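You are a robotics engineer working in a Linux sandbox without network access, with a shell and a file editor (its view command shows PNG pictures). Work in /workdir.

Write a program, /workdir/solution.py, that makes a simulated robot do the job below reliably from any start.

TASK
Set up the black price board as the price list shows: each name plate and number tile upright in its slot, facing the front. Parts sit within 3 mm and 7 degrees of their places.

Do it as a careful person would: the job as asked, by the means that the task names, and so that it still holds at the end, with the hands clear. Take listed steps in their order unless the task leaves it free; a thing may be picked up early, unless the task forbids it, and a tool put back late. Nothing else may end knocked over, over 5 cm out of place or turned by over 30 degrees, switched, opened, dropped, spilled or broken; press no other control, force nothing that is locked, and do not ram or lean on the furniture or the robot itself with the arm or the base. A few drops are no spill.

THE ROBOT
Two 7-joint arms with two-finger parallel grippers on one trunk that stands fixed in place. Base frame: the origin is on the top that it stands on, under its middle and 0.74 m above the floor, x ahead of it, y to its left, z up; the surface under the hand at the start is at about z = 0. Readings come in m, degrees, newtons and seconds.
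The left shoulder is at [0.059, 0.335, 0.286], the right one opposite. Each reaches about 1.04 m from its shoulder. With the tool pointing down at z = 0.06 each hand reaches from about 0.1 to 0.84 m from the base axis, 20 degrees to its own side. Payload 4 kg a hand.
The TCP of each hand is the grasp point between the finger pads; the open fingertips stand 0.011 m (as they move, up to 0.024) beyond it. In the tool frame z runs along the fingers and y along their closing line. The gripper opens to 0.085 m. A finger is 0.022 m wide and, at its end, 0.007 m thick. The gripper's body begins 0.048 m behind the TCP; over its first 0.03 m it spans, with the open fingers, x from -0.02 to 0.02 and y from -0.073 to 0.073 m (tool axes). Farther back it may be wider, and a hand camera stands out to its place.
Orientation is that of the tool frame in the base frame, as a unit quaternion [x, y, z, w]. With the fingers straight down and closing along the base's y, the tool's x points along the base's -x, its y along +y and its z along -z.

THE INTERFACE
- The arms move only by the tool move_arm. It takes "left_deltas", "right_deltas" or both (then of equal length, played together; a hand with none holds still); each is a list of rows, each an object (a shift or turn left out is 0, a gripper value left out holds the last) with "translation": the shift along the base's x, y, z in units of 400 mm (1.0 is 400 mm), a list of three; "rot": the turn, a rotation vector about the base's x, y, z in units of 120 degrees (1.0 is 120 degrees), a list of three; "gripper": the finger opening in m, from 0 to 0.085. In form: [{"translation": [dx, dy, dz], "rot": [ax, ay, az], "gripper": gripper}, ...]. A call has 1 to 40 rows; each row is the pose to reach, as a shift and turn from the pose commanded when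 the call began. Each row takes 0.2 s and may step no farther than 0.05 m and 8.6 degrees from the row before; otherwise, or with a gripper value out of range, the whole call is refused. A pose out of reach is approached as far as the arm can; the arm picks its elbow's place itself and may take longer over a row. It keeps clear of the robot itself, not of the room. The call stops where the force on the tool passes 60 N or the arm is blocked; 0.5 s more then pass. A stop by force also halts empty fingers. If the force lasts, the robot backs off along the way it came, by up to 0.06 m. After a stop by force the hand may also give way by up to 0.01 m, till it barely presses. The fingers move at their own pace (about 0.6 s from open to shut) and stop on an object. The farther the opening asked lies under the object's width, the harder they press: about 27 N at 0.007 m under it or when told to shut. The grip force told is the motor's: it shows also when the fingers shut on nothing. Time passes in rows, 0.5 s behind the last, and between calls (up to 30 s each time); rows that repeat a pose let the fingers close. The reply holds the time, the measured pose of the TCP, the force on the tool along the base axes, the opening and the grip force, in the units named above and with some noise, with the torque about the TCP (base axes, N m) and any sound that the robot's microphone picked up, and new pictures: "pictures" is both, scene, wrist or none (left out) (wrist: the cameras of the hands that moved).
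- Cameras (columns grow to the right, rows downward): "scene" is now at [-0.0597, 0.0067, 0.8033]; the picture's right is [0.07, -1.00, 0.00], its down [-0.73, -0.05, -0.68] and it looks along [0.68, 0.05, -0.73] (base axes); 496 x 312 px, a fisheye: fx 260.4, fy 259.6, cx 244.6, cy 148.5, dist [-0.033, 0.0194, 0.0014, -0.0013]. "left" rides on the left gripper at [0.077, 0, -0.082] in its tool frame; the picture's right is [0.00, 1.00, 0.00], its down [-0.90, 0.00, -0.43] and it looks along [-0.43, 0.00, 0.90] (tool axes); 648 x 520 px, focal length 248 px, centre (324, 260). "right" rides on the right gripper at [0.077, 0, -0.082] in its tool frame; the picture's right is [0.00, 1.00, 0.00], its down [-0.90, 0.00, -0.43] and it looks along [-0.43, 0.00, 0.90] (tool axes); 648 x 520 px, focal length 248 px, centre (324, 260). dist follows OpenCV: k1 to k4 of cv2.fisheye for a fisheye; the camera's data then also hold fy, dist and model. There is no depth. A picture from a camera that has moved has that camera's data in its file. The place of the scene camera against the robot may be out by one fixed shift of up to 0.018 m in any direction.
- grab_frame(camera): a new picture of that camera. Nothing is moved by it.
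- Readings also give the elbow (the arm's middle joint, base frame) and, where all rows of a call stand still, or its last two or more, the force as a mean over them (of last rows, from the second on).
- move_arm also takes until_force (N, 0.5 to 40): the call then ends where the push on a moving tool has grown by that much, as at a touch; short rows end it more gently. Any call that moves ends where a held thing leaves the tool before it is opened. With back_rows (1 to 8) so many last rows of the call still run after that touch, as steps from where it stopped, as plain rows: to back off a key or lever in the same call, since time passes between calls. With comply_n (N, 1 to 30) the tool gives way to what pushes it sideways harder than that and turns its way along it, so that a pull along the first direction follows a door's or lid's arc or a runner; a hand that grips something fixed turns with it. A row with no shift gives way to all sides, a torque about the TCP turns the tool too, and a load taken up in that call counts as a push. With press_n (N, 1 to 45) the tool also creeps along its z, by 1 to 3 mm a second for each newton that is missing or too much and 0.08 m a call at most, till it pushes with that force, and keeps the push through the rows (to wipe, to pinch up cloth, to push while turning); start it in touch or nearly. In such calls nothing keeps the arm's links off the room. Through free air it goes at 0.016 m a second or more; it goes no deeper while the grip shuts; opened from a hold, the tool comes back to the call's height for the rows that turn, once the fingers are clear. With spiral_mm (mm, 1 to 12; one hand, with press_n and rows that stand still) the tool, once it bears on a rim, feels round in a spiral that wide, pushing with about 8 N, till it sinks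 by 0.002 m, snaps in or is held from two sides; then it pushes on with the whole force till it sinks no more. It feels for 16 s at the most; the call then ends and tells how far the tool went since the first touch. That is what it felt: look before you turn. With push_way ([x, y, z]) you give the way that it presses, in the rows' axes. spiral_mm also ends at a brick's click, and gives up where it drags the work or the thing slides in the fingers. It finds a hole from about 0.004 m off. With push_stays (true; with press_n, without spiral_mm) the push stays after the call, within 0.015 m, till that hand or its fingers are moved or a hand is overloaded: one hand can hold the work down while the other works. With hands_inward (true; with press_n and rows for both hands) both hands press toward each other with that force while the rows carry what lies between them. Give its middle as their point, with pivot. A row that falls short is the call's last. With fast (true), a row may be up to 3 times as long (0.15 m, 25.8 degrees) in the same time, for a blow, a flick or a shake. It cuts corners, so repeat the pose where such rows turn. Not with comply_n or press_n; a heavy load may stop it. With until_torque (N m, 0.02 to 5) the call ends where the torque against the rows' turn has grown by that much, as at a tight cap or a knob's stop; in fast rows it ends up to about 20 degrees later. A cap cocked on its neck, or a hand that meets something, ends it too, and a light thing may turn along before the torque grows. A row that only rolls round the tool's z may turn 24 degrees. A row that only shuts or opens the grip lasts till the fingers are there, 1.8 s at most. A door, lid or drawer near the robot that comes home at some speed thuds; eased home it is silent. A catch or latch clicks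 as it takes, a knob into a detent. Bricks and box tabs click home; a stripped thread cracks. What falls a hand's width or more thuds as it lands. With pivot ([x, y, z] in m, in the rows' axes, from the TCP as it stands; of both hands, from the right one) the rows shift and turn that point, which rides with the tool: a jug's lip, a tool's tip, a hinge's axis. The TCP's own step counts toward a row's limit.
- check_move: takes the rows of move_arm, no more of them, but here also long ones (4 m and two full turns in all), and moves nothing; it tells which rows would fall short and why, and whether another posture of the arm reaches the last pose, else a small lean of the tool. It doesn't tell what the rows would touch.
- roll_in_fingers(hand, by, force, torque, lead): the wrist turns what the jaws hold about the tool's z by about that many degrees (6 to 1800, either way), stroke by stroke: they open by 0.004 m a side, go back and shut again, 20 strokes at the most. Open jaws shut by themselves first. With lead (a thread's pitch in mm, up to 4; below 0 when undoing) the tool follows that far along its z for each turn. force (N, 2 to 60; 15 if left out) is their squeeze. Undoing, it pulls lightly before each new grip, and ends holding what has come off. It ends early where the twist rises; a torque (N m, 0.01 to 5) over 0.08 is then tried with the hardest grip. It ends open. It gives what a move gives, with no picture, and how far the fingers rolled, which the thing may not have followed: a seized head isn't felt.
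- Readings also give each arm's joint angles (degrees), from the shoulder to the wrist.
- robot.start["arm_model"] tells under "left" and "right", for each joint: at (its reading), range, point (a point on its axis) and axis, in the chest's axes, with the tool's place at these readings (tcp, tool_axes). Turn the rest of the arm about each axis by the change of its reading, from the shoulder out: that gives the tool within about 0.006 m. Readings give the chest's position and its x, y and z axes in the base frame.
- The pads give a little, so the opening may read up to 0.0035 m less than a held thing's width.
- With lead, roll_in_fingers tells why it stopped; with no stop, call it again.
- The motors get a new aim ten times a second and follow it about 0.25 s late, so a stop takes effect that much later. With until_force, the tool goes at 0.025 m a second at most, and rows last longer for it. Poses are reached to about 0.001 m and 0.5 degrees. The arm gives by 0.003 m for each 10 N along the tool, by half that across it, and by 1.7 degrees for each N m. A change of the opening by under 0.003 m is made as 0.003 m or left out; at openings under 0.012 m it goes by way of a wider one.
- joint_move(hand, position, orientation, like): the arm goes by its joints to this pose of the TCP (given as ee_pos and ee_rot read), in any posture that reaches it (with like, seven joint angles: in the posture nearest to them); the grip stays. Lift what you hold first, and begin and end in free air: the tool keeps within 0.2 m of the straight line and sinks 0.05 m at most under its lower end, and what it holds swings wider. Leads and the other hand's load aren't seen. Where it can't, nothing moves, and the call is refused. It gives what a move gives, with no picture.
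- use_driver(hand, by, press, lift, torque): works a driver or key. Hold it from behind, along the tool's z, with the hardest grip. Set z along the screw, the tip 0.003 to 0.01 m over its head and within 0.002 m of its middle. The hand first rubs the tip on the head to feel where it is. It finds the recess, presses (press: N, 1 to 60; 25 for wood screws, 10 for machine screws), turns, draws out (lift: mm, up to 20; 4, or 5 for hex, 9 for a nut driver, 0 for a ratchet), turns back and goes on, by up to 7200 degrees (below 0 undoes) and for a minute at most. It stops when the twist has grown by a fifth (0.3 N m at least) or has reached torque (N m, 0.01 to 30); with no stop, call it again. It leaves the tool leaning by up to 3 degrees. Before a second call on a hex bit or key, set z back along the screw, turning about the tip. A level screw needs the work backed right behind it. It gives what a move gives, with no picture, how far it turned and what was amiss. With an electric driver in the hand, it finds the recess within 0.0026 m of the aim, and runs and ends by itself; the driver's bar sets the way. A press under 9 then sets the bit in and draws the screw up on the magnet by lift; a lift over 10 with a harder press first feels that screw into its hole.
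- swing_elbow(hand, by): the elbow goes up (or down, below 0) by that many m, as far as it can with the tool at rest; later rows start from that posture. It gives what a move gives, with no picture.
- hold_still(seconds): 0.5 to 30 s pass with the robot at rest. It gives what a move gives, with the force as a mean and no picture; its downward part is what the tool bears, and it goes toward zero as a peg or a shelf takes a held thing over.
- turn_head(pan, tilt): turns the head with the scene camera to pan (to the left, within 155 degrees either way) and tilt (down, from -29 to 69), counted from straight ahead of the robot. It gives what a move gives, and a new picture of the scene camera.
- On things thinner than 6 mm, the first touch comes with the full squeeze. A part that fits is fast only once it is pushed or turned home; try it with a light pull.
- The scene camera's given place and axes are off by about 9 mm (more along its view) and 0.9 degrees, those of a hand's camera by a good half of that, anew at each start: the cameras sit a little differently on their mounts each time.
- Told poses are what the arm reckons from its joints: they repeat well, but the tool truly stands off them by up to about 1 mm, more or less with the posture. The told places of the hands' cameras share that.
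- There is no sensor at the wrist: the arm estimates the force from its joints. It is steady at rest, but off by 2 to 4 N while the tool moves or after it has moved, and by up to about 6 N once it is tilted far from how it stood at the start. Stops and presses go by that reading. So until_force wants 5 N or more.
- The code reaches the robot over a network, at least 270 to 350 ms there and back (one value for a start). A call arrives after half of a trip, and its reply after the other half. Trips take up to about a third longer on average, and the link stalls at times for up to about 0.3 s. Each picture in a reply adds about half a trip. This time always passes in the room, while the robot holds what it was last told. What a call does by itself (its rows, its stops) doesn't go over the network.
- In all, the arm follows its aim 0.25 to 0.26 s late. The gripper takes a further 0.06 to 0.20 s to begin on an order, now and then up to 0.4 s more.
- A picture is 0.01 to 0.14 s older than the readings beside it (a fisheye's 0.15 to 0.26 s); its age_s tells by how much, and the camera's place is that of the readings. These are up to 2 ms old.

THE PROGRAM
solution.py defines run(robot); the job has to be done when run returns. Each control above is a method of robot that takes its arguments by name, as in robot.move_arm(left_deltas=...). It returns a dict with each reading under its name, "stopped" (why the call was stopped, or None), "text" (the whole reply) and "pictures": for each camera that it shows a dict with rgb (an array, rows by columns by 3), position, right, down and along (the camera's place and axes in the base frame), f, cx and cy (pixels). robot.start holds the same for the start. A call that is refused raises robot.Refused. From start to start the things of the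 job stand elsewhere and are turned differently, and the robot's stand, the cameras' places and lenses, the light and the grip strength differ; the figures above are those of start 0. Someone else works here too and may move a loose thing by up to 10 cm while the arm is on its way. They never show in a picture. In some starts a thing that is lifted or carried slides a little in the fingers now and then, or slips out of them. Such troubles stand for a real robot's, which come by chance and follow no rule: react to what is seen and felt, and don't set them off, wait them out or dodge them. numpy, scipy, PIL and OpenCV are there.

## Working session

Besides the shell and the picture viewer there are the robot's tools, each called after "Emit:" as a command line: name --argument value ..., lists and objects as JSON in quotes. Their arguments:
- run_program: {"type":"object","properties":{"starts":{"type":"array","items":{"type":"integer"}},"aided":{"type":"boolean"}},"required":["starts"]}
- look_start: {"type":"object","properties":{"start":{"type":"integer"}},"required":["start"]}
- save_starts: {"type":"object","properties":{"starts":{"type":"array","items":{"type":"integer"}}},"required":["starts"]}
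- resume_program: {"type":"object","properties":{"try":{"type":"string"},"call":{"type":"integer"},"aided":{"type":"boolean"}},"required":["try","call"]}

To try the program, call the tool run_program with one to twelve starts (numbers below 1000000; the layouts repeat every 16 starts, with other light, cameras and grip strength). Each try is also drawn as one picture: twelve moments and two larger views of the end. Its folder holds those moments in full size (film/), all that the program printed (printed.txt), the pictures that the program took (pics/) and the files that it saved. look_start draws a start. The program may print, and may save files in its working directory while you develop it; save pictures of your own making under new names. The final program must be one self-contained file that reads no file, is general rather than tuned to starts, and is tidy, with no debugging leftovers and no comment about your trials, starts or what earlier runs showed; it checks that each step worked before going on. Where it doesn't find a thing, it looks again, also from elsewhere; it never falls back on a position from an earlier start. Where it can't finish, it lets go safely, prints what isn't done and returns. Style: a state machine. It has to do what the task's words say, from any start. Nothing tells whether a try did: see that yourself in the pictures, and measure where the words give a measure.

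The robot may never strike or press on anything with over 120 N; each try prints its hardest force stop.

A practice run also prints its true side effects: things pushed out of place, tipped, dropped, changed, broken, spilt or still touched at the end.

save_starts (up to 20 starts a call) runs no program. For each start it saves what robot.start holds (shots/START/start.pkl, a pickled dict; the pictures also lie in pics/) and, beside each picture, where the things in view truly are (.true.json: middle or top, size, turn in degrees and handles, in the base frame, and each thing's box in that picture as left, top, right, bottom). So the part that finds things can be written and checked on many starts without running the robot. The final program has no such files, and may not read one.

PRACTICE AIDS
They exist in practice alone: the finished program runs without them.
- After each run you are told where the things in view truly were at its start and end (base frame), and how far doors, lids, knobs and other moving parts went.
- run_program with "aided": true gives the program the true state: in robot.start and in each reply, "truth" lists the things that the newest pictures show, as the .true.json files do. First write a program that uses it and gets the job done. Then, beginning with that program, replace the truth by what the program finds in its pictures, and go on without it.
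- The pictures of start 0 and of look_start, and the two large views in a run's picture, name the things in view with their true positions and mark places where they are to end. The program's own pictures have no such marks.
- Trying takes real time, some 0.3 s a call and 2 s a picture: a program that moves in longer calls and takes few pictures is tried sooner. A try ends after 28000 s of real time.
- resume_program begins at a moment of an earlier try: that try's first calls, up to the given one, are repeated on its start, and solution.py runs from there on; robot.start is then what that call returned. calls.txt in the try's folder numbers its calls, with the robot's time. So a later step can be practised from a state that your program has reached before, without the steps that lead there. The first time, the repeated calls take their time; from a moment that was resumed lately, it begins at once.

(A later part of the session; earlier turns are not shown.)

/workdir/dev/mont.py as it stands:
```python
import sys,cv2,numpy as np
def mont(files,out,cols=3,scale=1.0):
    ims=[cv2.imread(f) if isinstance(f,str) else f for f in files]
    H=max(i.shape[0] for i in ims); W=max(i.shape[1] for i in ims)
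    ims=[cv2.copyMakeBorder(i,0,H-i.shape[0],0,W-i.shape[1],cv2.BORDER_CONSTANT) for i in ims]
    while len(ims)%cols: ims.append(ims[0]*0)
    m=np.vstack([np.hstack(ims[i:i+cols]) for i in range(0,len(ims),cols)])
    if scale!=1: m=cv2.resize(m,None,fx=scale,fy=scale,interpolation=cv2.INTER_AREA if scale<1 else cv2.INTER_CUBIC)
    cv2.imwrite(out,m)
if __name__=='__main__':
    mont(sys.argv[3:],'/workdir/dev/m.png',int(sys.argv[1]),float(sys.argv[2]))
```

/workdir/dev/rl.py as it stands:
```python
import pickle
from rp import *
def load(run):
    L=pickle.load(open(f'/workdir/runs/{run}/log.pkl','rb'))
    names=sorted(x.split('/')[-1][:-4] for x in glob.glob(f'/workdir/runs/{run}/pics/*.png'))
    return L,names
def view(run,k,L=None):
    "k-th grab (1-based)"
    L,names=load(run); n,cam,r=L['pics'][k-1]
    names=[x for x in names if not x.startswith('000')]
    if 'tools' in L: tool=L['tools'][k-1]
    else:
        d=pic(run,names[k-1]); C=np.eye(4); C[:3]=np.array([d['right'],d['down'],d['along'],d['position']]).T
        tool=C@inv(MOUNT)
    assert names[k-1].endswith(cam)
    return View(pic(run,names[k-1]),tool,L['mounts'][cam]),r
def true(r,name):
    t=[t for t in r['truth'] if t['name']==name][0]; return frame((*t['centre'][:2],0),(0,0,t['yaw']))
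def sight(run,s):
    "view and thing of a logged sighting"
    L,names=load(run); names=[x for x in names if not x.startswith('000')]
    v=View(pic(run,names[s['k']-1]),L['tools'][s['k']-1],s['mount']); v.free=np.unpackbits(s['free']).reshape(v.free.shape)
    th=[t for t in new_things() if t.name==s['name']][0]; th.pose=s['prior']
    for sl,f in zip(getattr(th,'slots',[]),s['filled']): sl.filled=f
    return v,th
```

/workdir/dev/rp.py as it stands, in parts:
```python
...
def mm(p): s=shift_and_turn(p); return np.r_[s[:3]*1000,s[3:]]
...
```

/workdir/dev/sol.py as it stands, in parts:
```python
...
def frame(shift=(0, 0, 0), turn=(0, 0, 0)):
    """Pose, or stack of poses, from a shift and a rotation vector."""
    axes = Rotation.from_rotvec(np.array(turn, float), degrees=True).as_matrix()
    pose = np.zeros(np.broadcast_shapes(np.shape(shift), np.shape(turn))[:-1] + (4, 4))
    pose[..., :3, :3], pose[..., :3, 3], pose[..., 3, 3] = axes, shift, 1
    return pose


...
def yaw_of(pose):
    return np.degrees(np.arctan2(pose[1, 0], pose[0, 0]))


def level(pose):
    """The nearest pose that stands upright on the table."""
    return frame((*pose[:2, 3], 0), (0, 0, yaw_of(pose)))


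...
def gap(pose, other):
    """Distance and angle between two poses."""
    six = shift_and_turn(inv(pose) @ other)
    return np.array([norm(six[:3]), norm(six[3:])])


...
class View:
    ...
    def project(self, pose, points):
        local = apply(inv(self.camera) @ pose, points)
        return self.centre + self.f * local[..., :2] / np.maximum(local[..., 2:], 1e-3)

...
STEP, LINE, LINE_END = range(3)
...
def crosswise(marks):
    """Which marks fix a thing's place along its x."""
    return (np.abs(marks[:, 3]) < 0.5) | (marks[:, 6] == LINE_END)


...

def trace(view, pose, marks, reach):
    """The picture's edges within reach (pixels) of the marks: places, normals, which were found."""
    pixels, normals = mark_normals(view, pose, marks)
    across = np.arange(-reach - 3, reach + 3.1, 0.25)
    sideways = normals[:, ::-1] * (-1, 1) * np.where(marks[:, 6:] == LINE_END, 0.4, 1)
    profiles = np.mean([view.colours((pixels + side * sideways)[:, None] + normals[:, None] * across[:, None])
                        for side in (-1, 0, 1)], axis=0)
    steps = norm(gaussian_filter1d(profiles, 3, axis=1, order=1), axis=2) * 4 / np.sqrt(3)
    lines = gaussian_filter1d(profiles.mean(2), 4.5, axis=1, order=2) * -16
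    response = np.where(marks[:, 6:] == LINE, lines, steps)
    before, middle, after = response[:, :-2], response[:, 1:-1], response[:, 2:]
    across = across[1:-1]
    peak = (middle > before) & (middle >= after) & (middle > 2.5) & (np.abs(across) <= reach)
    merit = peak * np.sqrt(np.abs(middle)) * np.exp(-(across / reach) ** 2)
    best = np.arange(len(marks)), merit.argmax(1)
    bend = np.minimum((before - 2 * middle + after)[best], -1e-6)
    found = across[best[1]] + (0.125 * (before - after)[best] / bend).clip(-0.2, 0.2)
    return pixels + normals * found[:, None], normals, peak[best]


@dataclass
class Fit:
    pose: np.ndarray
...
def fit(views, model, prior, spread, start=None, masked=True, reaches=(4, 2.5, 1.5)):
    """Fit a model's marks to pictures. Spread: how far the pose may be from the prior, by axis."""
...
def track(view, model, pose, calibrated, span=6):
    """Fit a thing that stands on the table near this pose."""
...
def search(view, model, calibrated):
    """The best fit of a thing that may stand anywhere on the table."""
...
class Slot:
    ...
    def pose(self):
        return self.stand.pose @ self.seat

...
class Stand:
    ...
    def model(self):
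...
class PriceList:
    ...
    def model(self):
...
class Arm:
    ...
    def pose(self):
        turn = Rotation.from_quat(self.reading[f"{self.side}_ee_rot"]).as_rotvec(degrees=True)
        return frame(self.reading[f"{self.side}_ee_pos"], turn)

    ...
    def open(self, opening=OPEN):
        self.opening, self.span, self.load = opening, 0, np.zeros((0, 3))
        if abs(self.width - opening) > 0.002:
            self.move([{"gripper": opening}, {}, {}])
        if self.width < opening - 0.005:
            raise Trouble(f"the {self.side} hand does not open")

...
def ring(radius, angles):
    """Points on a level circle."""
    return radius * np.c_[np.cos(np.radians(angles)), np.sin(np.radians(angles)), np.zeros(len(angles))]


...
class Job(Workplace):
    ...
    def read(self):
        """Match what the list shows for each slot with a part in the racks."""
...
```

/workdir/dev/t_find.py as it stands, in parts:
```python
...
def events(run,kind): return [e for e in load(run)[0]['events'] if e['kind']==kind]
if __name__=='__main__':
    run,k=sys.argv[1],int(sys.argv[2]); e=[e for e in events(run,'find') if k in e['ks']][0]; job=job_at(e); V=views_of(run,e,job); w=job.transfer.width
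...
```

```bash
cd /workdir/runs; ls 026_start43; grep -n 'TROUBLE\|SPIRAL\|STOPPED\|refused\|touch' 026_*/debug.txt | cut -c1-200 | head -80
```

```text
calls.txt
debug.txt
film
film.png
log.pkl
pics
printed.txt
solution.py
026_start32/debug.txt:419:   touch [0.51 0.25 0.97] [ 0.48 -0.01  0.  ]
026_start32/debug.txt:502:   touch [0.35 0.51 1.61] [ 0.  0. -0.]
026_start32/debug.txt:540:   touch [-0.35 -0.68  2.43] [ 0. -0.  0.]
026_start34/debug.txt:137:   touch [0.08 0.04 1.05] [ 0.08 -0.08  0.  ]
026_start34/debug.txt:177:   touch [0.24 0.2  1.62] [ 0. -0. -0.]
026_start34/debug.txt:455:   touch [0.   0.05 1.61] [-0. -0. -0.]
026_start34/debug.txt:532:   touch [-0.25 -0.54  2.64] [-0.08 -0.08 -0.08]
026_start35/debug.txt:115:   touch [-0.39  0.42  0.89] [-0.07  0.09  0.01]
026_start35/debug.txt:153:   touch [0.02 0.62 1.4 ] [ 0.32 -0.03 -0.  ]
026_start35/debug.txt:559:   touch [0.11 0.2  2.6 ] [ 0.16 -0.01  0.  ]
026_start37/debug.txt:72:  #46 refused joint_move it found no way there; nothing moved
026_start37/debug.txt:74:  #48 refused joint_move it found no way there; nothing moved
026_start37/debug.txt:76:  #50 refused joint_move it found no way there; nothing moved
026_start37/debug.txt:77:  #51 refused joint_move it found no way there; nothing moved
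026_start37/debug.txt:79:  #53 refused joint_move it found no way there; nothing moved
026_start37/debug.txt:126:   touch [0.1  0.1  0.88] [-0.08 -0.08  0.01]
026_start37/debug.txt:164:   touch [0.34 0.43 1.92] [ 0.08 -0.08  0.  ]
026_start37/debug.txt:243:   touch [ 0.29 -0.19  1.33] [ 0.09 -0.07 -0.09]
026_start37/debug.txt:385:   STOPPED stopped (left hand): the held thing left the tool; the commanded pose is now the measured one
026_start37/debug.txt:386:TROUBLE CARRY Trouble('the part has slipped out of the fingers')
026_start37/debug.txt:450:   touch [ 0.54 -1.06 12.41] [-0.    0.05 -0.15]
026_start37/debug.txt:452:   STOPPED stopped in row 3 (left hand): it sank and bears again, or is held from two sides; the commanded pose is now the measured one
026_start37/debug.txt:453:   SPIRAL ['the left tool went since the first touch: [0.0, -0.0032, -0.0003]', 'stopped in row 3 (left hand): it sank and bears again, or is held from two sides; the command
026_start37/debug.txt:573:   touch [ 0.43 -0.46  2.51] [-0.24  0.08  0.  ]
026_start37/debug.txt:613:   touch [ 0.48 -0.38  2.8 ] [-0.    0.   -0.08]
026_start38/debug.txt:77:  #47 refused joint_move it found no way there; nothing moved
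026_start38/debug.txt:79:  #49 refused joint_move it found no way there; nothing moved
026_start38/debug.txt:81:  #51 refused joint_move it found no way there; nothing moved
026_start38/debug.txt:83:  #53 refused joint_move it found no way there; nothing moved
026_start38/debug.txt:85:  #55 refused joint_move it found no way there; nothing moved
026_start38/debug.txt:163:   touch [-0.15 -0.41  1.47] [ 0.01  0.01 -0.08]
026_start38/debug.txt:327:   touch [0.26 0.39 2.48] [-0.16 -0.    0.  ]
026_start38/debug.txt:368:   touch [ 0.02 -0.26 11.75] [-0.01  0.01  0.08]
026_start38/debug.txt:370:   STOPPED stopped in row 3 (left hand): it sank and bears again, or is held from two sides; the commanded pose is now the measured one
026_start38/debug.txt:371:   SPIRAL ['the left tool went since the first touch: [0.0015, 0.0013, -0.0111]', 'stopped in row 3 (left hand): it sank and bears again, or is held from two sides; the comma
026_start38/debug.txt:447:   touch [-0.39  0.32 12.41] [ 0.08 -0.08  0.01]
026_start38/debug.txt:449:   STOPPED stopped in row 3 (left hand): it sank and bears again, or is held from two sides; the commanded pose is now the measured one
026_start38/debug.txt:450:   SPIRAL ['the left tool went since the first touch: [-0.0001, 0.0004, -0.0111]', 'stopped in row 3 (left hand): it sank and bears again, or is held from two sides; the comm
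026_start38/debug.txt:492:   touch [-0.13  0.13  1.27] [-0.16  0.16  0.  ]
026_start38/debug.txt:531:   touch [ 0.34 -0.02  2.62] [ 0.16  0.33 -0.  ]
026_start38/debug.txt:618:  #319 refused joint_move it found no way there; nothing moved
026_start38/debug.txt:620:  #321 refused joint_move it found no way there; nothing moved
026_start38/debug.txt:622:  #323 refused joint_move it found no way there; nothing moved
026_start38/debug.txt:624:  #325 refused joint_move it found no way there; nothing moved
026_start38/debug.txt:626:  #327 refused joint_move it found no way there; nothing moved
026_start39/debug.txt:242:   touch [-0.75 -0.28 11.98] [ 0.01  0.01 -0.08]
026_start39/debug.txt:244:   STOPPED stopped in row 3 (right hand): it sank and bears again, or is held from two sides; the commanded pose is now the measured one
026_start39/debug.txt:245:   SPIRAL ['the right tool went since the first touch: [-0.0006, 0.0008, -0.0113]', 'stopped in row 3 (right hand): it sank and bears again, or is held from two sides; the co
026_start39/debug.txt:405:   touch [-0.15  0.07 11.31] [-0.   -0.01  0.16]
026_start39/debug.txt:407:   SPIRAL ['the right tool went since the first touch: [0.0015, 0.0001, -0.0002]']
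026_start39/debug.txt:445:   touch [-0.71 -0.23 12.19] [-0.01  0.17 -0.07]
026_start39/debug.txt:447:   STOPPED stopped in row 3 (right hand): it sank and bears again, or is held from two sides; the commanded pose is now the measured one
026_start39/debug.txt:448:   SPIRAL ['the right tool went since the first touch: [-0.0005, 0.0008, -0.0112]', 'stopped in row 3 (right hand): it sank and bears again, or is held from two sides; the co
026_start39/debug.txt:512:   STOPPED stopped (left hand): the held thing left the tool; the commanded pose is now the measured one
026_start39/debug.txt:513:TROUBLE CARRY Trouble('the part has slipped out of the fingers')
026_start39/debug.txt:547:   STOPPED stopped (left hand): the held thing left the tool; the commanded pose is now the measured one
026_start39/debug.txt:548:TROUBLE SHOW Trouble('the part has slipped out of the fingers')
026_start39/debug.txt:651:   touch [-0.59 -0.26 12.06] [ 0. -0. -0.]
026_start39/debug.txt:653:   STOPPED stopped in row 3 (right hand): it sank and bears again, or is held from two sides; the commanded pose is now the measured one
026_start39/debug.txt:654:   SPIRAL ['the right tool went since the first touch: [-0.0008, 0.0005, -0.0111]', 'stopped in row 3 (right hand): it sank and bears again, or is held from two sides; the co
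026_start40/debug.txt:195:   touch [0.08 0.66 1.89] [ 0.07 -0.09 -0.01]
026_start40/debug.txt:325:   touch [-0.02 -0.   10.72] [ 0.07 -0.1  -0.24]
026_start40/debug.txt:327:   SPIRAL ['the left tool went since the first touch: [0.0, 0.0009, -0.0006]']
026_start40/debug.txt:403:   touch [ 0.07 -0.27  1.8 ] [ 0.  0. -0.]
026_start40/debug.txt:444:   touch [-0.23  0.13  9.3 ] [ 0.09  0.07 -0.17]
026_start40/debug.txt:601:   touch [0.03 0.2  1.82] [-0.07  0.09  0.  ]
026_start40/debug.txt:641:   touch [0.72 0.23 1.65] [-0.08 -0.07  0.09]
026_start40/debug.txt:679:   touch [-0.02  0.4   1.97] [-0. -0. -0.]
026_start42/debug.txt:60:  #34 refused joint_move it found no way there; nothing moved
026_start42/debug.txt:62:  #36 refused joint_move it found no way there; nothing moved
026_start42/debug.txt:64:  #38 refused joint_move it found no way there; nothing moved
026_start42/debug.txt:66:  #40 refused joint_move it found no way there; nothing moved
026_start42/debug.txt:68:  #42 refused joint_move it found no way there; nothing moved
026_start42/debug.txt:146:   touch [ 0.44 -0.01  1.09] [ 0.08 -0.08  0.16]
026_start42/debug.txt:186:   touch [ 0.23 -0.46  1.89] [ 0.08 -0.08 -0.02]
026_start42/debug.txt:227:   touch [-0.07  0.66 11.42] [-0.  0. -0.]
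026_start42/debug.txt:229:   STOPPED stopped in row 3 (left hand): it sank and bears again, or is held from two sides; the commanded pose is now the measured one
026_start42/debug.txt:230:   SPIRAL ['the left tool went since the first touch: [-0.0001, 0.0007, -0.0103]', 'stopped in row 3 (left hand): it sank and bears again, or is held from two sides; the comm
026_start42/debug.txt:432:   touch [-0.67 -0.88 13.29] [0.09 0.24 0.25]
026_start42/debug.txt:434:   SPIRAL ['the left tool went since the first touch: [0.0007, -0.0001, -0.0004]']
```

```bash
cd /workdir/runs; grep -n -B14 -A14 'TROUBLE' 026_start43/debug.txt | cut -c1-200
```

```text
403-  #202 pic left 57
404-   held share=0.67 n=32 [-0.48 -0.22  0.05  0.26  0.25  0.63]
405-   sight price board True q0=0.81 qmax=0.81 n=1 [ 247.11 -134.16    2.39] [-0.93 -1.12 -0.43 -0.19  0.06  0.39]
406-AIM #202 t=491.3 cpu=17 
407-  #203 t=492.9 move left 1 [0.3709, -0.1437, 0.2295] w 0.008 F [-0.6, 1.0, 0.4] j [ 57  38   1  66  -1  75 -58]  
408-  #204 t=498.0 move left 21 [0.3713, -0.1437, 0.1273] w 0.008 F [-0.2, -0.4, 1.0] j [ 57  44   1  76  -1  60 -58]  
409-      err [ 0.21  0.5  -0.02] [-0.13 -0.16  0.19]
410-  #205 pic left 58
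411-   held share=0.79 n=37 [-0.11 -0.15 -0.05 -0.23  0.05  0.21]
412-   sight price board False q0=0.53 qmax=0.53 n=9  
413-  #206 t=501.2 move left 6 [0.3708, -0.1431, 0.2283] w 0.008 F [0.1, 0.4, -1.4] j [ 57  38   1  67  -1  75 -58]  
414-  #207 t=506.5 join left 0 [0.2469, -0.0568, 0.4181] w 0.008 F [-1.5, -0.2, -0.4] j [64 16  0 67  0 97 26]  
415-  #208 pic left 59
416-   sight price board True q0=0.84 qmax=0.84 n=1 [ 246.8  -134.58    2.44] [-1.25 -1.54 -0.38 -0.16  0.09  0.44]
417:TROUBLE AIM Trouble('the price board was not where it had been')
418-CARRY #208 t=506.5 cpu=18 
419-  #209 t=512.3 join left 0 [0.3699, -0.1286, 0.2291] w 0.008 F [-1.7, 0.2, 0.6] j [ 56  37   1  69   0  74 -57]  
420-  #210 pic left 60
421-   held share=0.70 n=33 [-0.62 -0.   -0.53 -0.04 -0.71 -0.05]
422-   sight price board True q0=0.90 qmax=0.90 n=1 [ 247.49 -134.17    2.49] [-0.55 -1.15 -0.43 -0.17  0.07  0.49]
423-AIM #210 t=512.3 cpu=18 
424-  #211 t=514.0 move left 1 [0.3728, -0.1444, 0.2303] w 0.008 F [-1.9, 2.5, -1.4] j [ 56  39   0  65  -1  76 -57]  
425-  #212 t=519.0 move left 21 [0.3729, -0.1436, 0.1282] w 0.008 F [-0.3, -0.4, 1.1] j [ 56  44   0  75  -1  61 -57]  
426-      err [0.27 0.39 0.34] [-0.28  0.07  0.03]
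427-  #213 pic left 61
428-   held share=0.78 n=36 [ 0.02 -0.09 -0.03 -0.   -0.28  0.14]
429-   sight price board False q0=0.53 qmax=0.53 n=9  
430-  #214 t=522.0 move left 5 [0.373, -0.1436, 0.2285] w 0.008 F [-0.4, 0.8, -0.9] j [ 56  39   0  65  -1  76 -57]  
431-  #215 t=527.3 join left 0 [0.2476, -0.0569, 0.4181] w 0.008 F [-0.7, 0.4, -1.6] j [64 16  0 67  0 97 26]  
432-  #216 pic left 62
433-   sight price board True q0=0.84 qmax=0.84 n=1 [ 246.93 -134.2     2.43] [-1.11 -1.17 -0.27 -0.13  0.07  0.43]
434:TROUBLE AIM Trouble('the price board was not where it had been')
435-SHOW #216 t=527.3 cpu=19 
436-  #217 t=531.6 join left 0 [0.3112, 0.0212, 0.3944] w 0.008 F [-1.2, -1.8, -4.7] j [ 31  -4   8 108 -41  66  19]  
437-  #218 t=534.3 join right 0 [0.2425, -0.371, 0.3906] w 0.0241 F [0.7, 0.4, -0.1] j [-25 -25   2 110  -8  86  34]  
438-  #219 t=537.8 join right 0 [0.2858, -0.1027, 0.4195] w 0.0241 F [0.9, 0.3, -0.5] j [ 31 -14   0 102 -15  73  50]  
439-  #220 pic right 63
440-   shown k 63 share=0.62 n=32 [-0.13  0.44 -0.24  0.12  0.65  2.54] true number five tile d=1.3 tilt=41 z=[0.339, 0.401]
441-   printed [ 0. -0.  0.]
442-   shown k 63 share=0.74 n=39 [-0.14  0.74 -0.41  0.11 -0.1   2.42] true number five tile d=1.6 tilt=41 z=[0.339, 0.401]
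443-  #221 t=542.6 join left 0 [0.2557, 0.3308, 0.377] w 0.008 F [-0.4, 0.6, -1.5] j [-32 -22   2 114 -20  87  18]  
444-  #222 t=545.0 join left 0 [0.1994, 0.6408, 0.3603] w 0.008 F [-0.5, -0.4, 1.5] j [-60   4   7  93   0  83   1]  
445-  #223 check ['right'] every row is in reach
446-  #224 check ['right'] every row is in reach
447-CARRY #224 t=545.0 cpu=20 
448-  #225 t=549.5 join right 0 [0.2429, -0.3716, 0.3899] w 0.0241 F [0.5, 0.7, 0.2] j [-23 -25   2 110  -8  86  33]  
```

```bash
cd /workdir/dev; cat rp.py; cat t_sight.py; cat > x13.py <<'E'
from rl import *
run,k=sys.argv[1],int(sys.argv[2])
L,_=load(run)
for s in L['sights']:
    if s['k']==k:
        v,th=sight(run,s); m=th.model(); f=track(v,m,th.pose,True)
        print(f.quality,f.share,mm(inv(th.pose)@f.pose), crosswise(f.marks).sum(), f.matched[crosswise(f.marks)].sum(), len(f.marks), f.matched.sum())
        im=cv2.resize(v.rgb[...,::-1].clip(0,255).astype(np.uint8),None,fx=2,fy=2,interpolation=cv2.INTER_CUBIC)
        im=(255*(im/255.)**.6).astype(np.uint8)
        for p,ok,c in zip(v.project(f.pose,f.marks[:,:3]),f.matched,crosswise(f.marks)):
            cv2.circle(im,tuple(((p+.5)*2).astype(int)),3 if c else 2,(0,255,0) if ok else (0,0,255),1)
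        cv2.imwrite('m.png',im)
E
python3 x13.py 026_start43 58
```

```text
import json,glob,re,sys
from sol import *
from mont import mont
np.set_printoptions(precision=2,suppress=True,linewidth=200)
def mm(p): s=shift_and_turn(p); return np.r_[s[:3]*1000,s[3:]]
def un(six): six=np.array(six,float); return frame(six[:3]/1000,six[3:])
def pic(run,name):
    d=json.load(open(f'/workdir/runs/{run}/pics/{name}.json')); d['rgb']=cv2.imread(f'/workdir/runs/{run}/pics/{name}.png')[...,::-1]; return d
def draw(v,f,z=2):
    im=cv2.resize(v.rgb[...,::-1].astype(np.uint8),None,fx=z,fy=z,interpolation=cv2.INTER_CUBIC)
    for ff in (f if isinstance(f,list) else [f]):
      if len(ff.marks):
        for u,m in zip(v.project(ff.pose,ff.marks[:,:3]),ff.matched): cv2.circle(im,tuple(((u*z+(z-1)/2)*16).astype(int).clip(-9999,99999).tolist()),20,(0,255,0) if m else (0,0,255),-1,cv2.LINE_AA,4)
    return im
from rl import *
for run in sys.argv[1:]:
    L,_=load(run); out={}
    for s in L['sights']:
        if s['prior'] is None or not s['calibrated']: continue
        v,th=sight(run,s); f=track(v,th.model(),th.pose,True)
        out.setdefault((th.name,s['state']),[]).append((f.quality,*mm(f.pose)[[0,1,2]],yaw_of(f.pose)))
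    for name in ('price board','number rack','plate rack'):
        A=[(k[1],np.array(v)) for k,v in out.items() if k[0]==name]; med=np.median(np.vstack([a for _,a in A]),0)
        for st,a in A: print(run,name,st,len(a),'qmin %.2f'%a[:,0].min(),'maxdev',np.abs(a-med).max(0)[1:],'rms',np.sqrt(((a-med)**2).mean(0))[1:])
0.53125 0.7866666666666666 [ 7.2  -0.43 -0.17  0.17 -0.25  0.48] 29 17 72 59
```

View /workdir/dev/m.png

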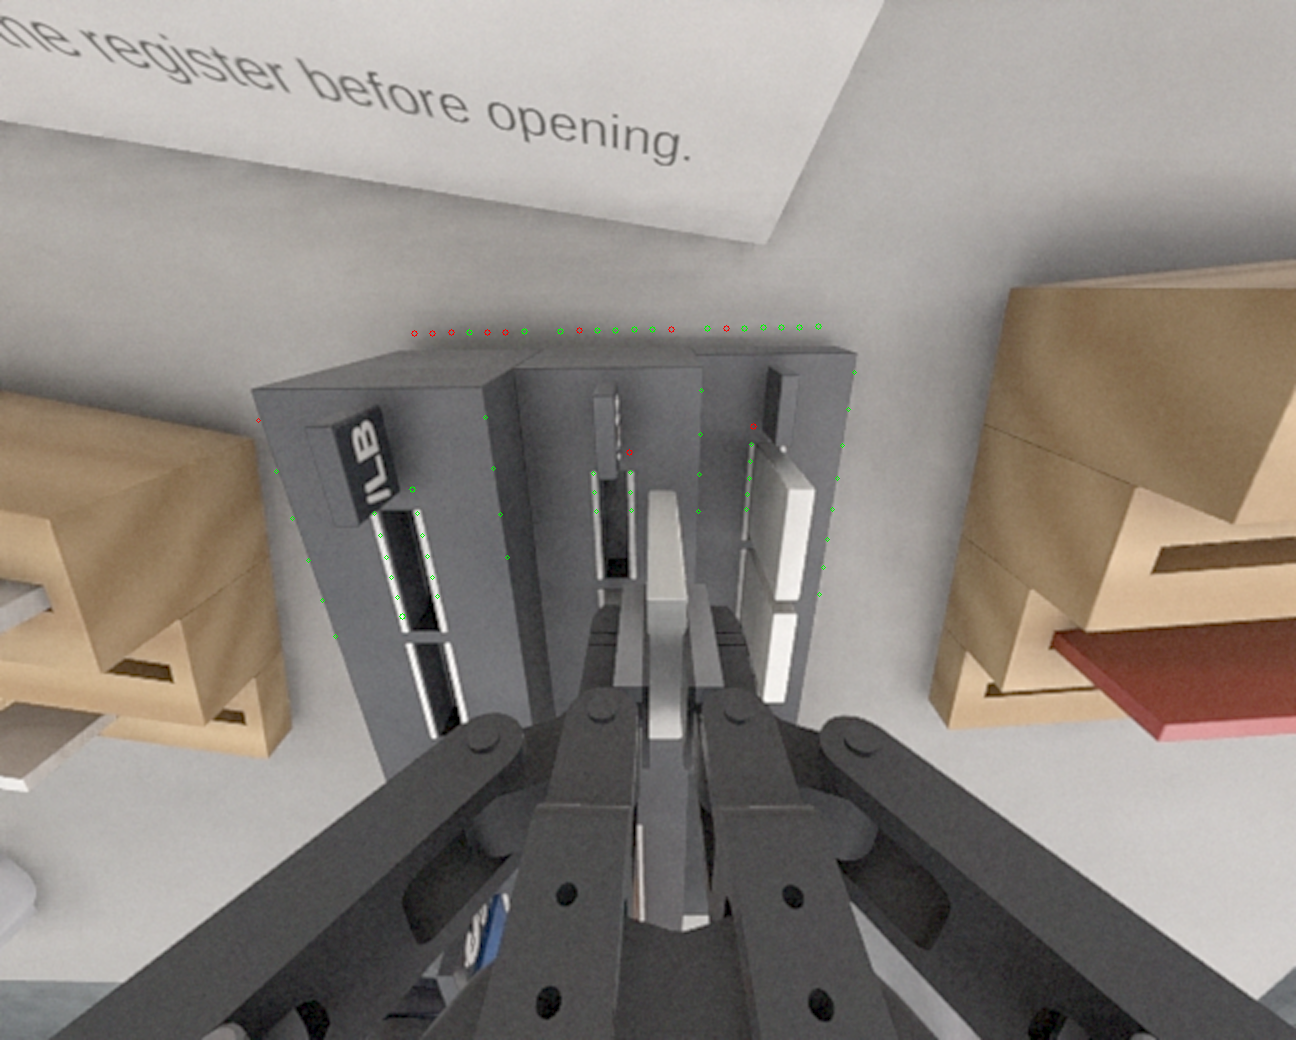

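```bash
cd /workdir/dev; cat > x14.py <<'E'
from rl import *
run,k=sys.argv[1],int(sys.argv[2])
L,_=load(run)
for s in L['sights']:
    if s['k']==k:
        v,th=sight(run,s); m=th.model(); f=fit([v],m,level(th.pose),(0.02, 0.02, .0015,.2,.2, 5),th.pose)
        print(f.quality,f.share,mm(inv(th.pose)@f.pose), crosswise(f.marks).sum(), f.matched[crosswise(f.marks)].sum(), len(f.marks), f.matched.sum())
        im=cv2.resize(v.rgb[...,::-1].clip(0,255).astype(np.uint8),None,fx=4,fy=4,interpolation=cv2.INTER_CUBIC)
        im=(255*(im/255.)**.6).astype(np.uint8)
        for p,ok,c in zip(v.project(f.pose,f.marks[:,:3]),f.matched,crosswise(f.marks)):
            cv2.circle(im,tuple(((p+.5)*4).astype(int)),4 if c else 2,(0,255,0) if ok else (0,0,255),1)
        cv2.imwrite('m.png',im[600:1400,480:1800])
E
python3 x14.py 026_start43 58;  python3 x14.py 026_start43 61; python3 x13.py 026_start43 61; python3 x14.py 026_start43 58
```

```text
0.5 0.7575757575757576 [ 0.4  -0.03  0.19 -0.01  0.01  0.26] 27 15 63 50
0.5333333333333333 0.7692307692307693 [-0.31  0.13  0.14 -0.08  0.    0.06] 27 16 62 50
0.5333333333333333 0.7971014492753623 [ 3.94  0.69 -0.16 -0.1  -0.2  -0.2 ] 27 16 66 55
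0.5 0.7575757575757576 [ 0.4  -0.03  0.19 -0.01  0.01  0.26] 27 15 63 50
```

View /workdir/dev/m.png

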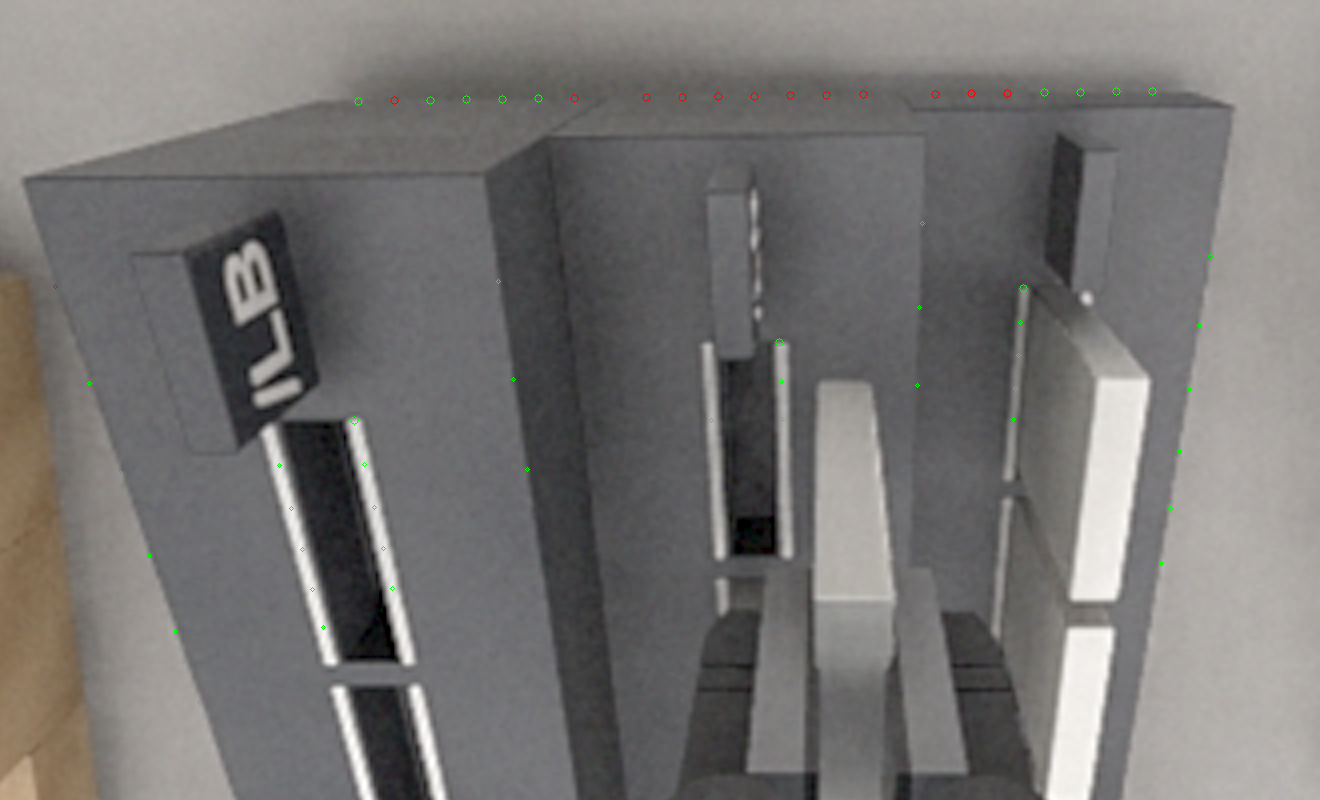

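```bash
cd /workdir/dev; nproc; cat > x15.py <<'E'
from rl import *
import sol
from multiprocessing import Pool
src=open('sol.py').read()
i=src.index('def trace('); j=src.index('@dataclass\nclass Fit')
base=src[i:j]
def variant(c):
    s=base.replace("    merit = peak *","    peak &= (response > %g * gaussian_filter1d(response, 8, axis=1))[:, 1:-1] | (marks[:, 6:] == LINE)\n    merit = peak *"%c)
    exec(s,sol.__dict__)
def one(run):
    L,_=load(run); out=[]
    for s in L['sights']:
        if s['prior'] is None or not s['calibrated']: continue
        v,th=sight(run,s); m=th.model(); row=[]
        for c in (0,1.15,1.3):
            variant(c); f=track(v,m,th.pose,True); row.append((f.quality,*mm(f.pose)[[0,1,2]],yaw_of(f.pose)))
        out.append((run,s['k'],th.name,s['state'],np.array(row)))
    return out
if __name__=='__main__':
    runs=sorted(x.split('/')[-1] for x in glob.glob('/workdir/runs/026_*'))
    R=sum(Pool(4).map(one,runs),[]); pickle.dump(R,open('x15.pkl','wb'))
E
time python3 x15.py; cat > x16.py <<'E'
from rl import *
R=pickle.load(open('x15.pkl','rb'))
med={}
for r in R: med.setdefault((r[0],r[2]),[]).append(r[4][0])
med={k:np.median(v,0) for k,v in med.items()}
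for name in ('price board','number rack','plate rack','price list'):
  for st in sorted({r[3] for r in R}):
    A=[r for r in R if r[2]==name and r[3]==st]
    if not A: continue
    Q=np.array([r[4][:,0] for r in A]); D=np.array([norm((r[4]-med[r[0],name])[:,1:3],axis=1) for r in A])
    print(name,st,len(A),'qmin',Q.min(0),'q5',np.percentile(Q,5,axis=0),'qmed',np.median(Q,0),'dmax',D.max(0),'rms',np.sqrt((D**2).mean(0)))
E
python3 x16.py
```

```text
2
price board AIM 153 qmin [0.53 0.53 0.4 ] q5 [0.73 0.73 0.73] qmed [0.85 0.85 0.85] dmax [6.79 4.05 1.67] rms [0.93 0.82 0.68]
price board APPROACH 5 qmin [0.82 0.82 0.82] q5 [0.83 0.83 0.83] qmed [0.88 0.88 0.88] dmax [0.77 0.77 0.77] rms [0.51 0.51 0.51]
price board CARRY 151 qmin [0.75 0.74 0.72] q5 [0.84 0.82 0.81] qmed [0.92 0.92 0.92] dmax [2.19 2.19 2.19] rms [0.78 0.78 0.78]
price board INSPECT 14 qmin [0.84 0.81 0.81] q5 [0.87 0.84 0.82] qmed [0.94 0.92 0.9 ] dmax [1.41 1.41 1.4 ] rms [0.89 0.88 0.88]
price board PICK 5 qmin [0.84 0.84 0.84] q5 [0.85 0.85 0.85] qmed [0.88 0.88 0.88] dmax [0.56 0.56 0.56] rms [0.44 0.44 0.44]
price board RELEASE 2 qmin [0.92 0.92 0.92] q5 [0.92 0.92 0.92] qmed [0.94 0.93 0.92] dmax [1.35 1.35 1.36] rms [1.26 1.25 1.25]
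number rack AIM 2 qmin [0.77 0.83 0.82] q5 [0.77 0.83 0.82] qmed [0.81 0.84 0.82] dmax [0.89 0.89 0.9 ] rms [0.63 0.64 0.65]
number rack APPROACH 110 qmin [0.72 0.63 0.61] q5 [0.78 0.76 0.73] qmed [0.92 0.92 0.91] dmax [2.21 2.21 2.19] rms [0.81 0.81 0.79]
number rack CARRY 2 qmin [0.86 0.78 0.78] q5 [0.86 0.79 0.79] qmed [0.9  0.86 0.86] dmax [1.23 1.23 1.23] rms [0.88 0.9  0.9 ]
number rack PICK 110 qmin [0.53 0.53 0.51] q5 [0.68 0.67 0.62] qmed [0.88 0.87 0.86] dmax [2.26 2.28 2.28] rms [0.77 0.77 0.76]
number rack READ 14 qmin [0.27 0.26 0.26] q5 [0.29 0.28 0.26] qmed [0.93 0.93 0.92] dmax [4.77 6.49 6.39] rms [1.86 2.3  2.22]
plate rack APPROACH 36 qmin [0.71 0.64 0.64] q5 [0.73 0.7  0.67] qmed [0.82 0.81 0.81] dmax [1.42 1.41 1.41] rms [0.6 0.6 0.6]
plate rack PICK 36 qmin [0.56 0.56 0.5 ] q5 [0.65 0.59 0.56] qmed [0.78 0.74 0.74] dmax [1.73 1.73 1.73] rms [0.59 0.6  0.62]
plate rack READ 12 qmin [0.34 0.34 0.34] q5 [0.41 0.42 0.5 ] qmed [0.93 0.93 0.92] dmax [5.37 5.49 5.56] rms [1.8  1.81 1.84]
price list READ 12 qmin [0.45 0.42 0.41] q5 [0.6  0.59 0.58] qmed [0.83 0.84 0.84] dmax [0.   0.38 0.38] rms [0.   0.14 0.16]
real	1m14.792s
user	2m26.188s
sys	0m1.248s
```

```bash
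cd /workdir/dev; cat > x15.py <<'E'
from rl import *
from multiprocessing import Pool
def one(run):
    L,_=load(run); out=[]; rng=np.random.default_rng(0)
    for s in L['sights']:
        if s['prior'] is None or not s['calibrated'] or s['state']=='READ': continue
        v,th=sight(run,s); m=th.model(); row=[]
        for i in range(7):
            d=[0,rng.uniform(.004,.015),rng.uniform(.004,.015),rng.uniform(.015,.1),rng.uniform(.015,.1),rng.uniform(.004,.015),rng.uniform(.015,.1)][i]
            a=rng.uniform(0,360) if i<5 else rng.choice([0,180])
            p=th.pose@frame(ring(d,[a])[0])
            f=fit([v],m,level(p),(0.02, 0.02, .0015,.2,.2, 5),p)
            row.append((d,f.quality,f.share,*gap(f.pose,p),gap(f.pose,th.pose)[0]))
        out.append((run,s['k'],th.name,s['state'],np.array(row)))
    return out
if __name__=='__main__':
    runs=sorted(x.split('/')[-1] for x in glob.glob('/workdir/runs/026_*'))
    R=sum(Pool(2).map(one,runs),[]); pickle.dump(R,open('x15.pkl','wb'))
E
time python3 x15.py; cat > x16.py <<'E'
from rl import *
R=pickle.load(open('x15.pkl','rb'))
A=np.array([r[4] for r in R])
print('right: q',np.sort(A[:,0,1])[:8],'share',np.sort(A[:,0,2])[:8],'gap',np.sort(A[:,0,3])[-8:]*1000,np.sort(A[:,0,4])[-8:])
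for i in range(1,7):
    near=(A[:,i,3]<.003)&(A[:,i,4]<1)&(A[:,i,5]>.003)
    print(i,'near',near.sum(),'q',np.sort(A[near,i,1])[-8:],'share',np.sort(A[near,i,2])[-8:], (A[near,i,1]>.5).sum(), (A[near,i,1]>.42).sum())
E
python3 x16.py
```

```text
right: q [0.5  0.53 0.53 0.56 0.6  0.6  0.61 0.63] share [0.61 0.66 0.71 0.73 0.74 0.74 0.75 0.76] gap [2.36 2.41 2.41 2.43 2.44 2.58 3.   3.61] [0.77 0.79 0.81 0.85 0.87 0.87 0.91 1.07]
1 near 372 q [0.38 0.39 0.39 0.39 0.4  0.41 0.42 0.44] share [0.76 0.77 0.77 0.77 0.77 0.79 0.8  0.8 ] 0 2
2 near 379 q [0.41 0.41 0.41 0.42 0.43 0.45 0.45 0.47] share [0.77 0.77 0.77 0.77 0.77 0.79 0.81 0.86] 0 4
3 near 255 q [0.3  0.31 0.32 0.33 0.38 0.42 0.51 0.58] share [0.56 0.57 0.57 0.62 0.63 0.64 0.69 0.74] 2 2
4 near 278 q [0.25 0.25 0.25 0.26 0.28 0.32 0.34 0.35] share [0.6  0.6  0.61 0.61 0.62 0.62 0.62 0.66] 0 0
5 near 565 q [0.44 0.46 0.46 0.47 0.47 0.47 0.51 0.59] share [0.85 0.85 0.85 0.85 0.85 0.86 0.87 0.89] 2 13
6 near 556 q [0.59 0.61 0.63 0.64 0.64 0.66 0.66 0.71] share [0.74 0.74 0.74 0.75 0.75 0.76 0.77 0.88] 17 25
real	0m55.529s
user	1m47.929s
sys	0m0.775s
```

```bash
cd /workdir/dev; cat > x15.py <<'E'
from rl import *
from multiprocessing import Pool
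def one(run):
    L,_=load(run); out=[]
    for s in L['sights']:
        if s['prior'] is None or not s['calibrated'] or s['name']!='price board': continue
        v,th=sight(run,s); row=[]
        for c in (0,1,2):
            m=th.model(); E=[(a,b) for a,b in zip(m.marks,m.blind_sides) if a[6]==LINE_END]; E=list(dict((a,b) for a,b in E).items())
            for a,b in E*c: m.marks.append(a); m.blind_sides.append(b)
            f=track(v,m,th.pose,True); row.append((f.quality,*mm(f.pose)[[0,1,2]],yaw_of(f.pose)))
        out.append((run,s['k'],th.name,s['state'],np.array(row)))
    return out
if __name__=='__main__':
    runs=sorted(x.split('/')[-1] for x in glob.glob('/workdir/runs/026_*'))
    R=sum(Pool(2).map(one,runs),[]); pickle.dump(R,open('x15.pkl','wb'))
E
time python3 x15.py; cat > x16.py <<'E'
from rl import *
R=pickle.load(open('x15.pkl','rb'))
med={}
for r in R: med.setdefault((r[0],r[2]),[]).append(r[4][0])
med={k:np.median(v,0) for k,v in med.items()}
for name in ('price board','number rack','plate rack','price list'):
  for st in sorted({r[3] for r in R}):
    A=[r for r in R if r[2]==name and r[3]==st]
    if not A: continue
    Q=np.array([r[4][:,0] for r in A]); D=np.array([norm((r[4]-med[r[0],name])[:,1:3],axis=1) for r in A])
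    S=np.array([norm((r[4]-r[4][0])[:,1:3],axis=1) for r in A])
    print(name,st,len(A),'qmin',Q.min(0),'q5',np.percentile(Q,5,axis=0),'qmed',np.median(Q,0),'dmax',D.max(0),'rms',np.sqrt((D**2).mean(0)),'chg',np.median(S,0))
E
python3 x16.py; cd ../runs; for r in 026_*; do echo $r $(grep -c '^INSERT' $r/debug.txt) spir $(grep -c SPIRAL $r/debug.txt) $(grep -c TROUBLE $r/debug.txt) $(grep -c '^APPROACH' $r/debug.txt); done;  grep TROUBLE 026*/debug.txt
```

```text
price board AIM 153 qmin [0.53 0.55 0.58] q5 [0.73 0.73 0.75] qmed [0.85 0.86 0.85] dmax [6.79 1.72 1.74] rms [0.93 0.68 0.68] chg [0.   0.02 0.03]
price board APPROACH 5 qmin [0.82 0.82 0.82] q5 [0.83 0.82 0.82] qmed [0.88 0.88 0.87] dmax [0.77 0.77 0.77] rms [0.51 0.53 0.54] chg [0.   0.03 0.06]
price board CARRY 151 qmin [0.75 0.79 0.81] q5 [0.84 0.85 0.85] qmed [0.92 0.94 0.94] dmax [2.19 2.19 2.19] rms [0.78 0.78 0.78] chg [0.   0.03 0.05]
price board INSPECT 14 qmin [0.84 0.86 0.88] q5 [0.87 0.88 0.89] qmed [0.94 0.95 0.96] dmax [1.41 1.35 1.27] rms [0.89 0.85 0.81] chg [0.   0.06 0.12]
price board PICK 5 qmin [0.84 0.84 0.84] q5 [0.85 0.85 0.84] qmed [0.88 0.88 0.88] dmax [0.56 0.61 0.63] rms [0.44 0.47 0.48] chg [0.   0.04 0.06]
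price board RELEASE 2 qmin [0.92 0.93 0.93] q5 [0.92 0.93 0.93] qmed [0.94 0.94 0.94] dmax [1.35 1.24 1.11] rms [1.26 1.17 1.08] chg [0.   0.08 0.17]
026_start32 12 spir 0 0 12
026_start34 12 spir 0 0 12
026_start35 13 spir 0 0 13
026_start37 12 spir 1 1 12
026_start38 13 spir 2 0 13
026_start39 12 spir 4 2 12
026_start40 14 spir 1 0 14
026_start42 14 spir 3 0 14
026_start43 12 spir 3 2 12
026_start44 13 spir 0 1 13
026_start46 12 spir 0 0 12
026_start47 12 spir 0 0 12
026_start37/debug.txt:TROUBLE CARRY Trouble('the part has slipped out of the fingers')
026_start39/debug.txt:TROUBLE CARRY Trouble('the part has slipped out of the fingers')
026_start39/debug.txt:TROUBLE SHOW Trouble('the part has slipped out of the fingers')
026_start43/debug.txt:TROUBLE AIM Trouble('the price board was not where it had been')
026_start43/debug.txt:TROUBLE AIM Trouble('the price board was not where it had been')
026_start44/debug.txt:TROUBLE CARRY Trouble('the part has slipped out of the fingers')
real	0m42.363s
user	1m22.433s
sys	0m0.492s
```

```bash
cd /workdir/dev; cat > x15.py <<'E'
from rl import *
from multiprocessing import Pool
def one(run):
    L,_=load(run); out=[]
    for s in L['sights']:
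        if s['calibrated'] or s['name']!='price board': continue
        v,th=sight(run,s); row=[]
        for c in (0,1,2):
            m=th.model(); E=[(a,b) for a,b in zip(m.marks,m.blind_sides) if a[6]==LINE_END]; E=list(dict((a,b) for a,b in E).items())
            for a,b in E*c: m.marks.append(a); m.blind_sides.append(b)
            f=track(v,m,th.pose,False) if th.pose is not None else search(v,m,False); row.append((f.quality,*mm(f.pose)[[0,1,2]],yaw_of(f.pose)) if f else (0,0,0,0,0))
        out.append((run,s['k'],th.name,s['state'],np.array(row)))
    return out
if __name__=='__main__':
    runs=sorted(x.split('/')[-1] for x in glob.glob('/workdir/runs/026_*'))
    R=sum(Pool(2).map(one,runs),[]); pickle.dump(R,open('x15.pkl','wb'))
E
time python3 x15.py; python3 x16.py; cat t_search.py; grep -h 'sight price board' ../runs/026*/debug.txt | grep -v 'n=1 ' | cut -c1-100
```

```text
price board CALIBRATE 120 qmin [0.83 0.83 0.83] q5 [0.86 0.86 0.86] qmed [0.94 0.95 0.95] dmax [14.95 14.92 14.89] rms [5.95 5.95 5.94] chg [0.   0.03 0.06]
price board SURVEY 2 qmin [0.13 0.21 0.21] q5 [0.17 0.24 0.24] qmed [0.54 0.58 0.58] dmax [687.82 260.26 259.34] rms [486.37 184.04 183.38] chg [  0.   290.2  290.95]
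import pickle,json,time,sys
from p1_vision import *
from mont import mont
def truth(i):
    T={}
    for c in ['scene','left','right']:
        for t in json.load(open(f'/workdir/shots/{i}/pics/000_{c}.true.json'))['things']: T[t['name']]=frame((*t['centre'][:2],0),(0,0,t['yaw']))
    if 'plate rack' not in T: T['plate rack']=T['gouda name plate']@frame((0,-.078,0))
    for k,v in {4:(.267,.502,-126),5:(.41,.479,-92),10:(.206,.167,-83)}.items():
        if k==i: T['number rack']=frame((*v[:2],0),(0,0,v[2]))
    if i==0: T['price list']=frame((.597,-.049,0),(0,0,-91))
    return T
def draw(v,f,z=2):
    im=cv2.resize(v.rgb[...,::-1].astype(np.uint8),None,fx=z,fy=z,interpolation=cv2.INTER_CUBIC)
    for ff in (f if isinstance(f,list) else [f]):
      if len(ff.marks):
        for u,m in zip(v.project(ff.pose,ff.marks[:,:3]),ff.matched): cv2.circle(im,tuple(((u*z+(z-1)/2)*16).astype(int).clip(-9999,99999).tolist()),18,(0,255,0) if m else (0,0,255),-1,cv2.LINE_AA,4)
    return im
if __name__=='__main__':
  for i in range(16):
    s=pickle.load(open(f'/workdir/shots/{i}/start.pkl','rb')); T=truth(i); line=f'{i:2d} '
    for h in('left','right'):
        v=View(s['pictures'][h],np.eye(4)); t0=time.time()
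        for th in new_things():
            f=search(v,th.model(),False)
            if f is None: line+=' none'.ljust(19); continue
            e=shift_and_turn(inv(T[th.name])@f.pose) if th.name in T else np.full(6,np.nan)
            line+=f' {f.quality:.2f}/{len(f.marks):3d} {norm(e[:2])*1000:3.0f},{e[5]:4.0f} '
        line+=f'|{time.time()-t0:.0f}s|'
    print(line,flush=True)
   sight price board True q0=0.97 qmax=0.97 n=8 [353.45 -67.6  -92.88] 
   sight price board True q0=0.24 qmax=0.93 n=8 [267.4  -61.99 -93.52] 
   sight price board False q0=0.08 qmax=0.22 n=8  
   sight price board True q0=0.91 qmax=0.91 n=8 [ 291.95 -110.84 -100.78] 
   sight price board True q0=0.26 qmax=0.80 n=8 [272.58 122.3  -90.33] 
   sight price board True q0=0.96 qmax=0.96 n=8 [ 318.32 -189.94  -88.27] 
   sight price board False q0=0.25 qmax=0.36 n=8  
   sight price board True q0=0.95 qmax=0.95 n=8 [318.28  33.87 -89.03] 
   sight price board True q0=0.93 qmax=0.93 n=8 [ 289.16 -218.91  -98.48] 
   sight price board True q0=0.33 qmax=0.82 n=8 [ 296.61 -169.72  -93.68] 
   sight price board True q0=0.08 qmax=0.83 n=8 [ 248.8  -127.47    2.43] 
   sight price board False q0=0.53 qmax=0.53 n=9  
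   sight price board False q0=0.53 qmax=0.53 n=9  
   sight price board False q0=0.15 qmax=0.33 n=8  
   sight price board False q0=0.07 qmax=0.19 n=8  
   sight price board False q0=0.19 qmax=0.20 n=8  
   sight price board True q0=0.95 qmax=0.95 n=8 [ 222.29 -195.18  -91.56] [-2.85  1.24  5.54 -0.07  
   sight price board True q0=0.21 qmax=0.97 n=8 [363.55 -61.4  -89.66] 
   sight price board False q0=0.17 qmax=0.35 n=8  
   sight price board True q0=0.98 qmax=0.98 n=8 [ 353.59 -161.01  -84.56] 
real	0m42.598s
user	1m16.484s
sys	0m0.635s
```

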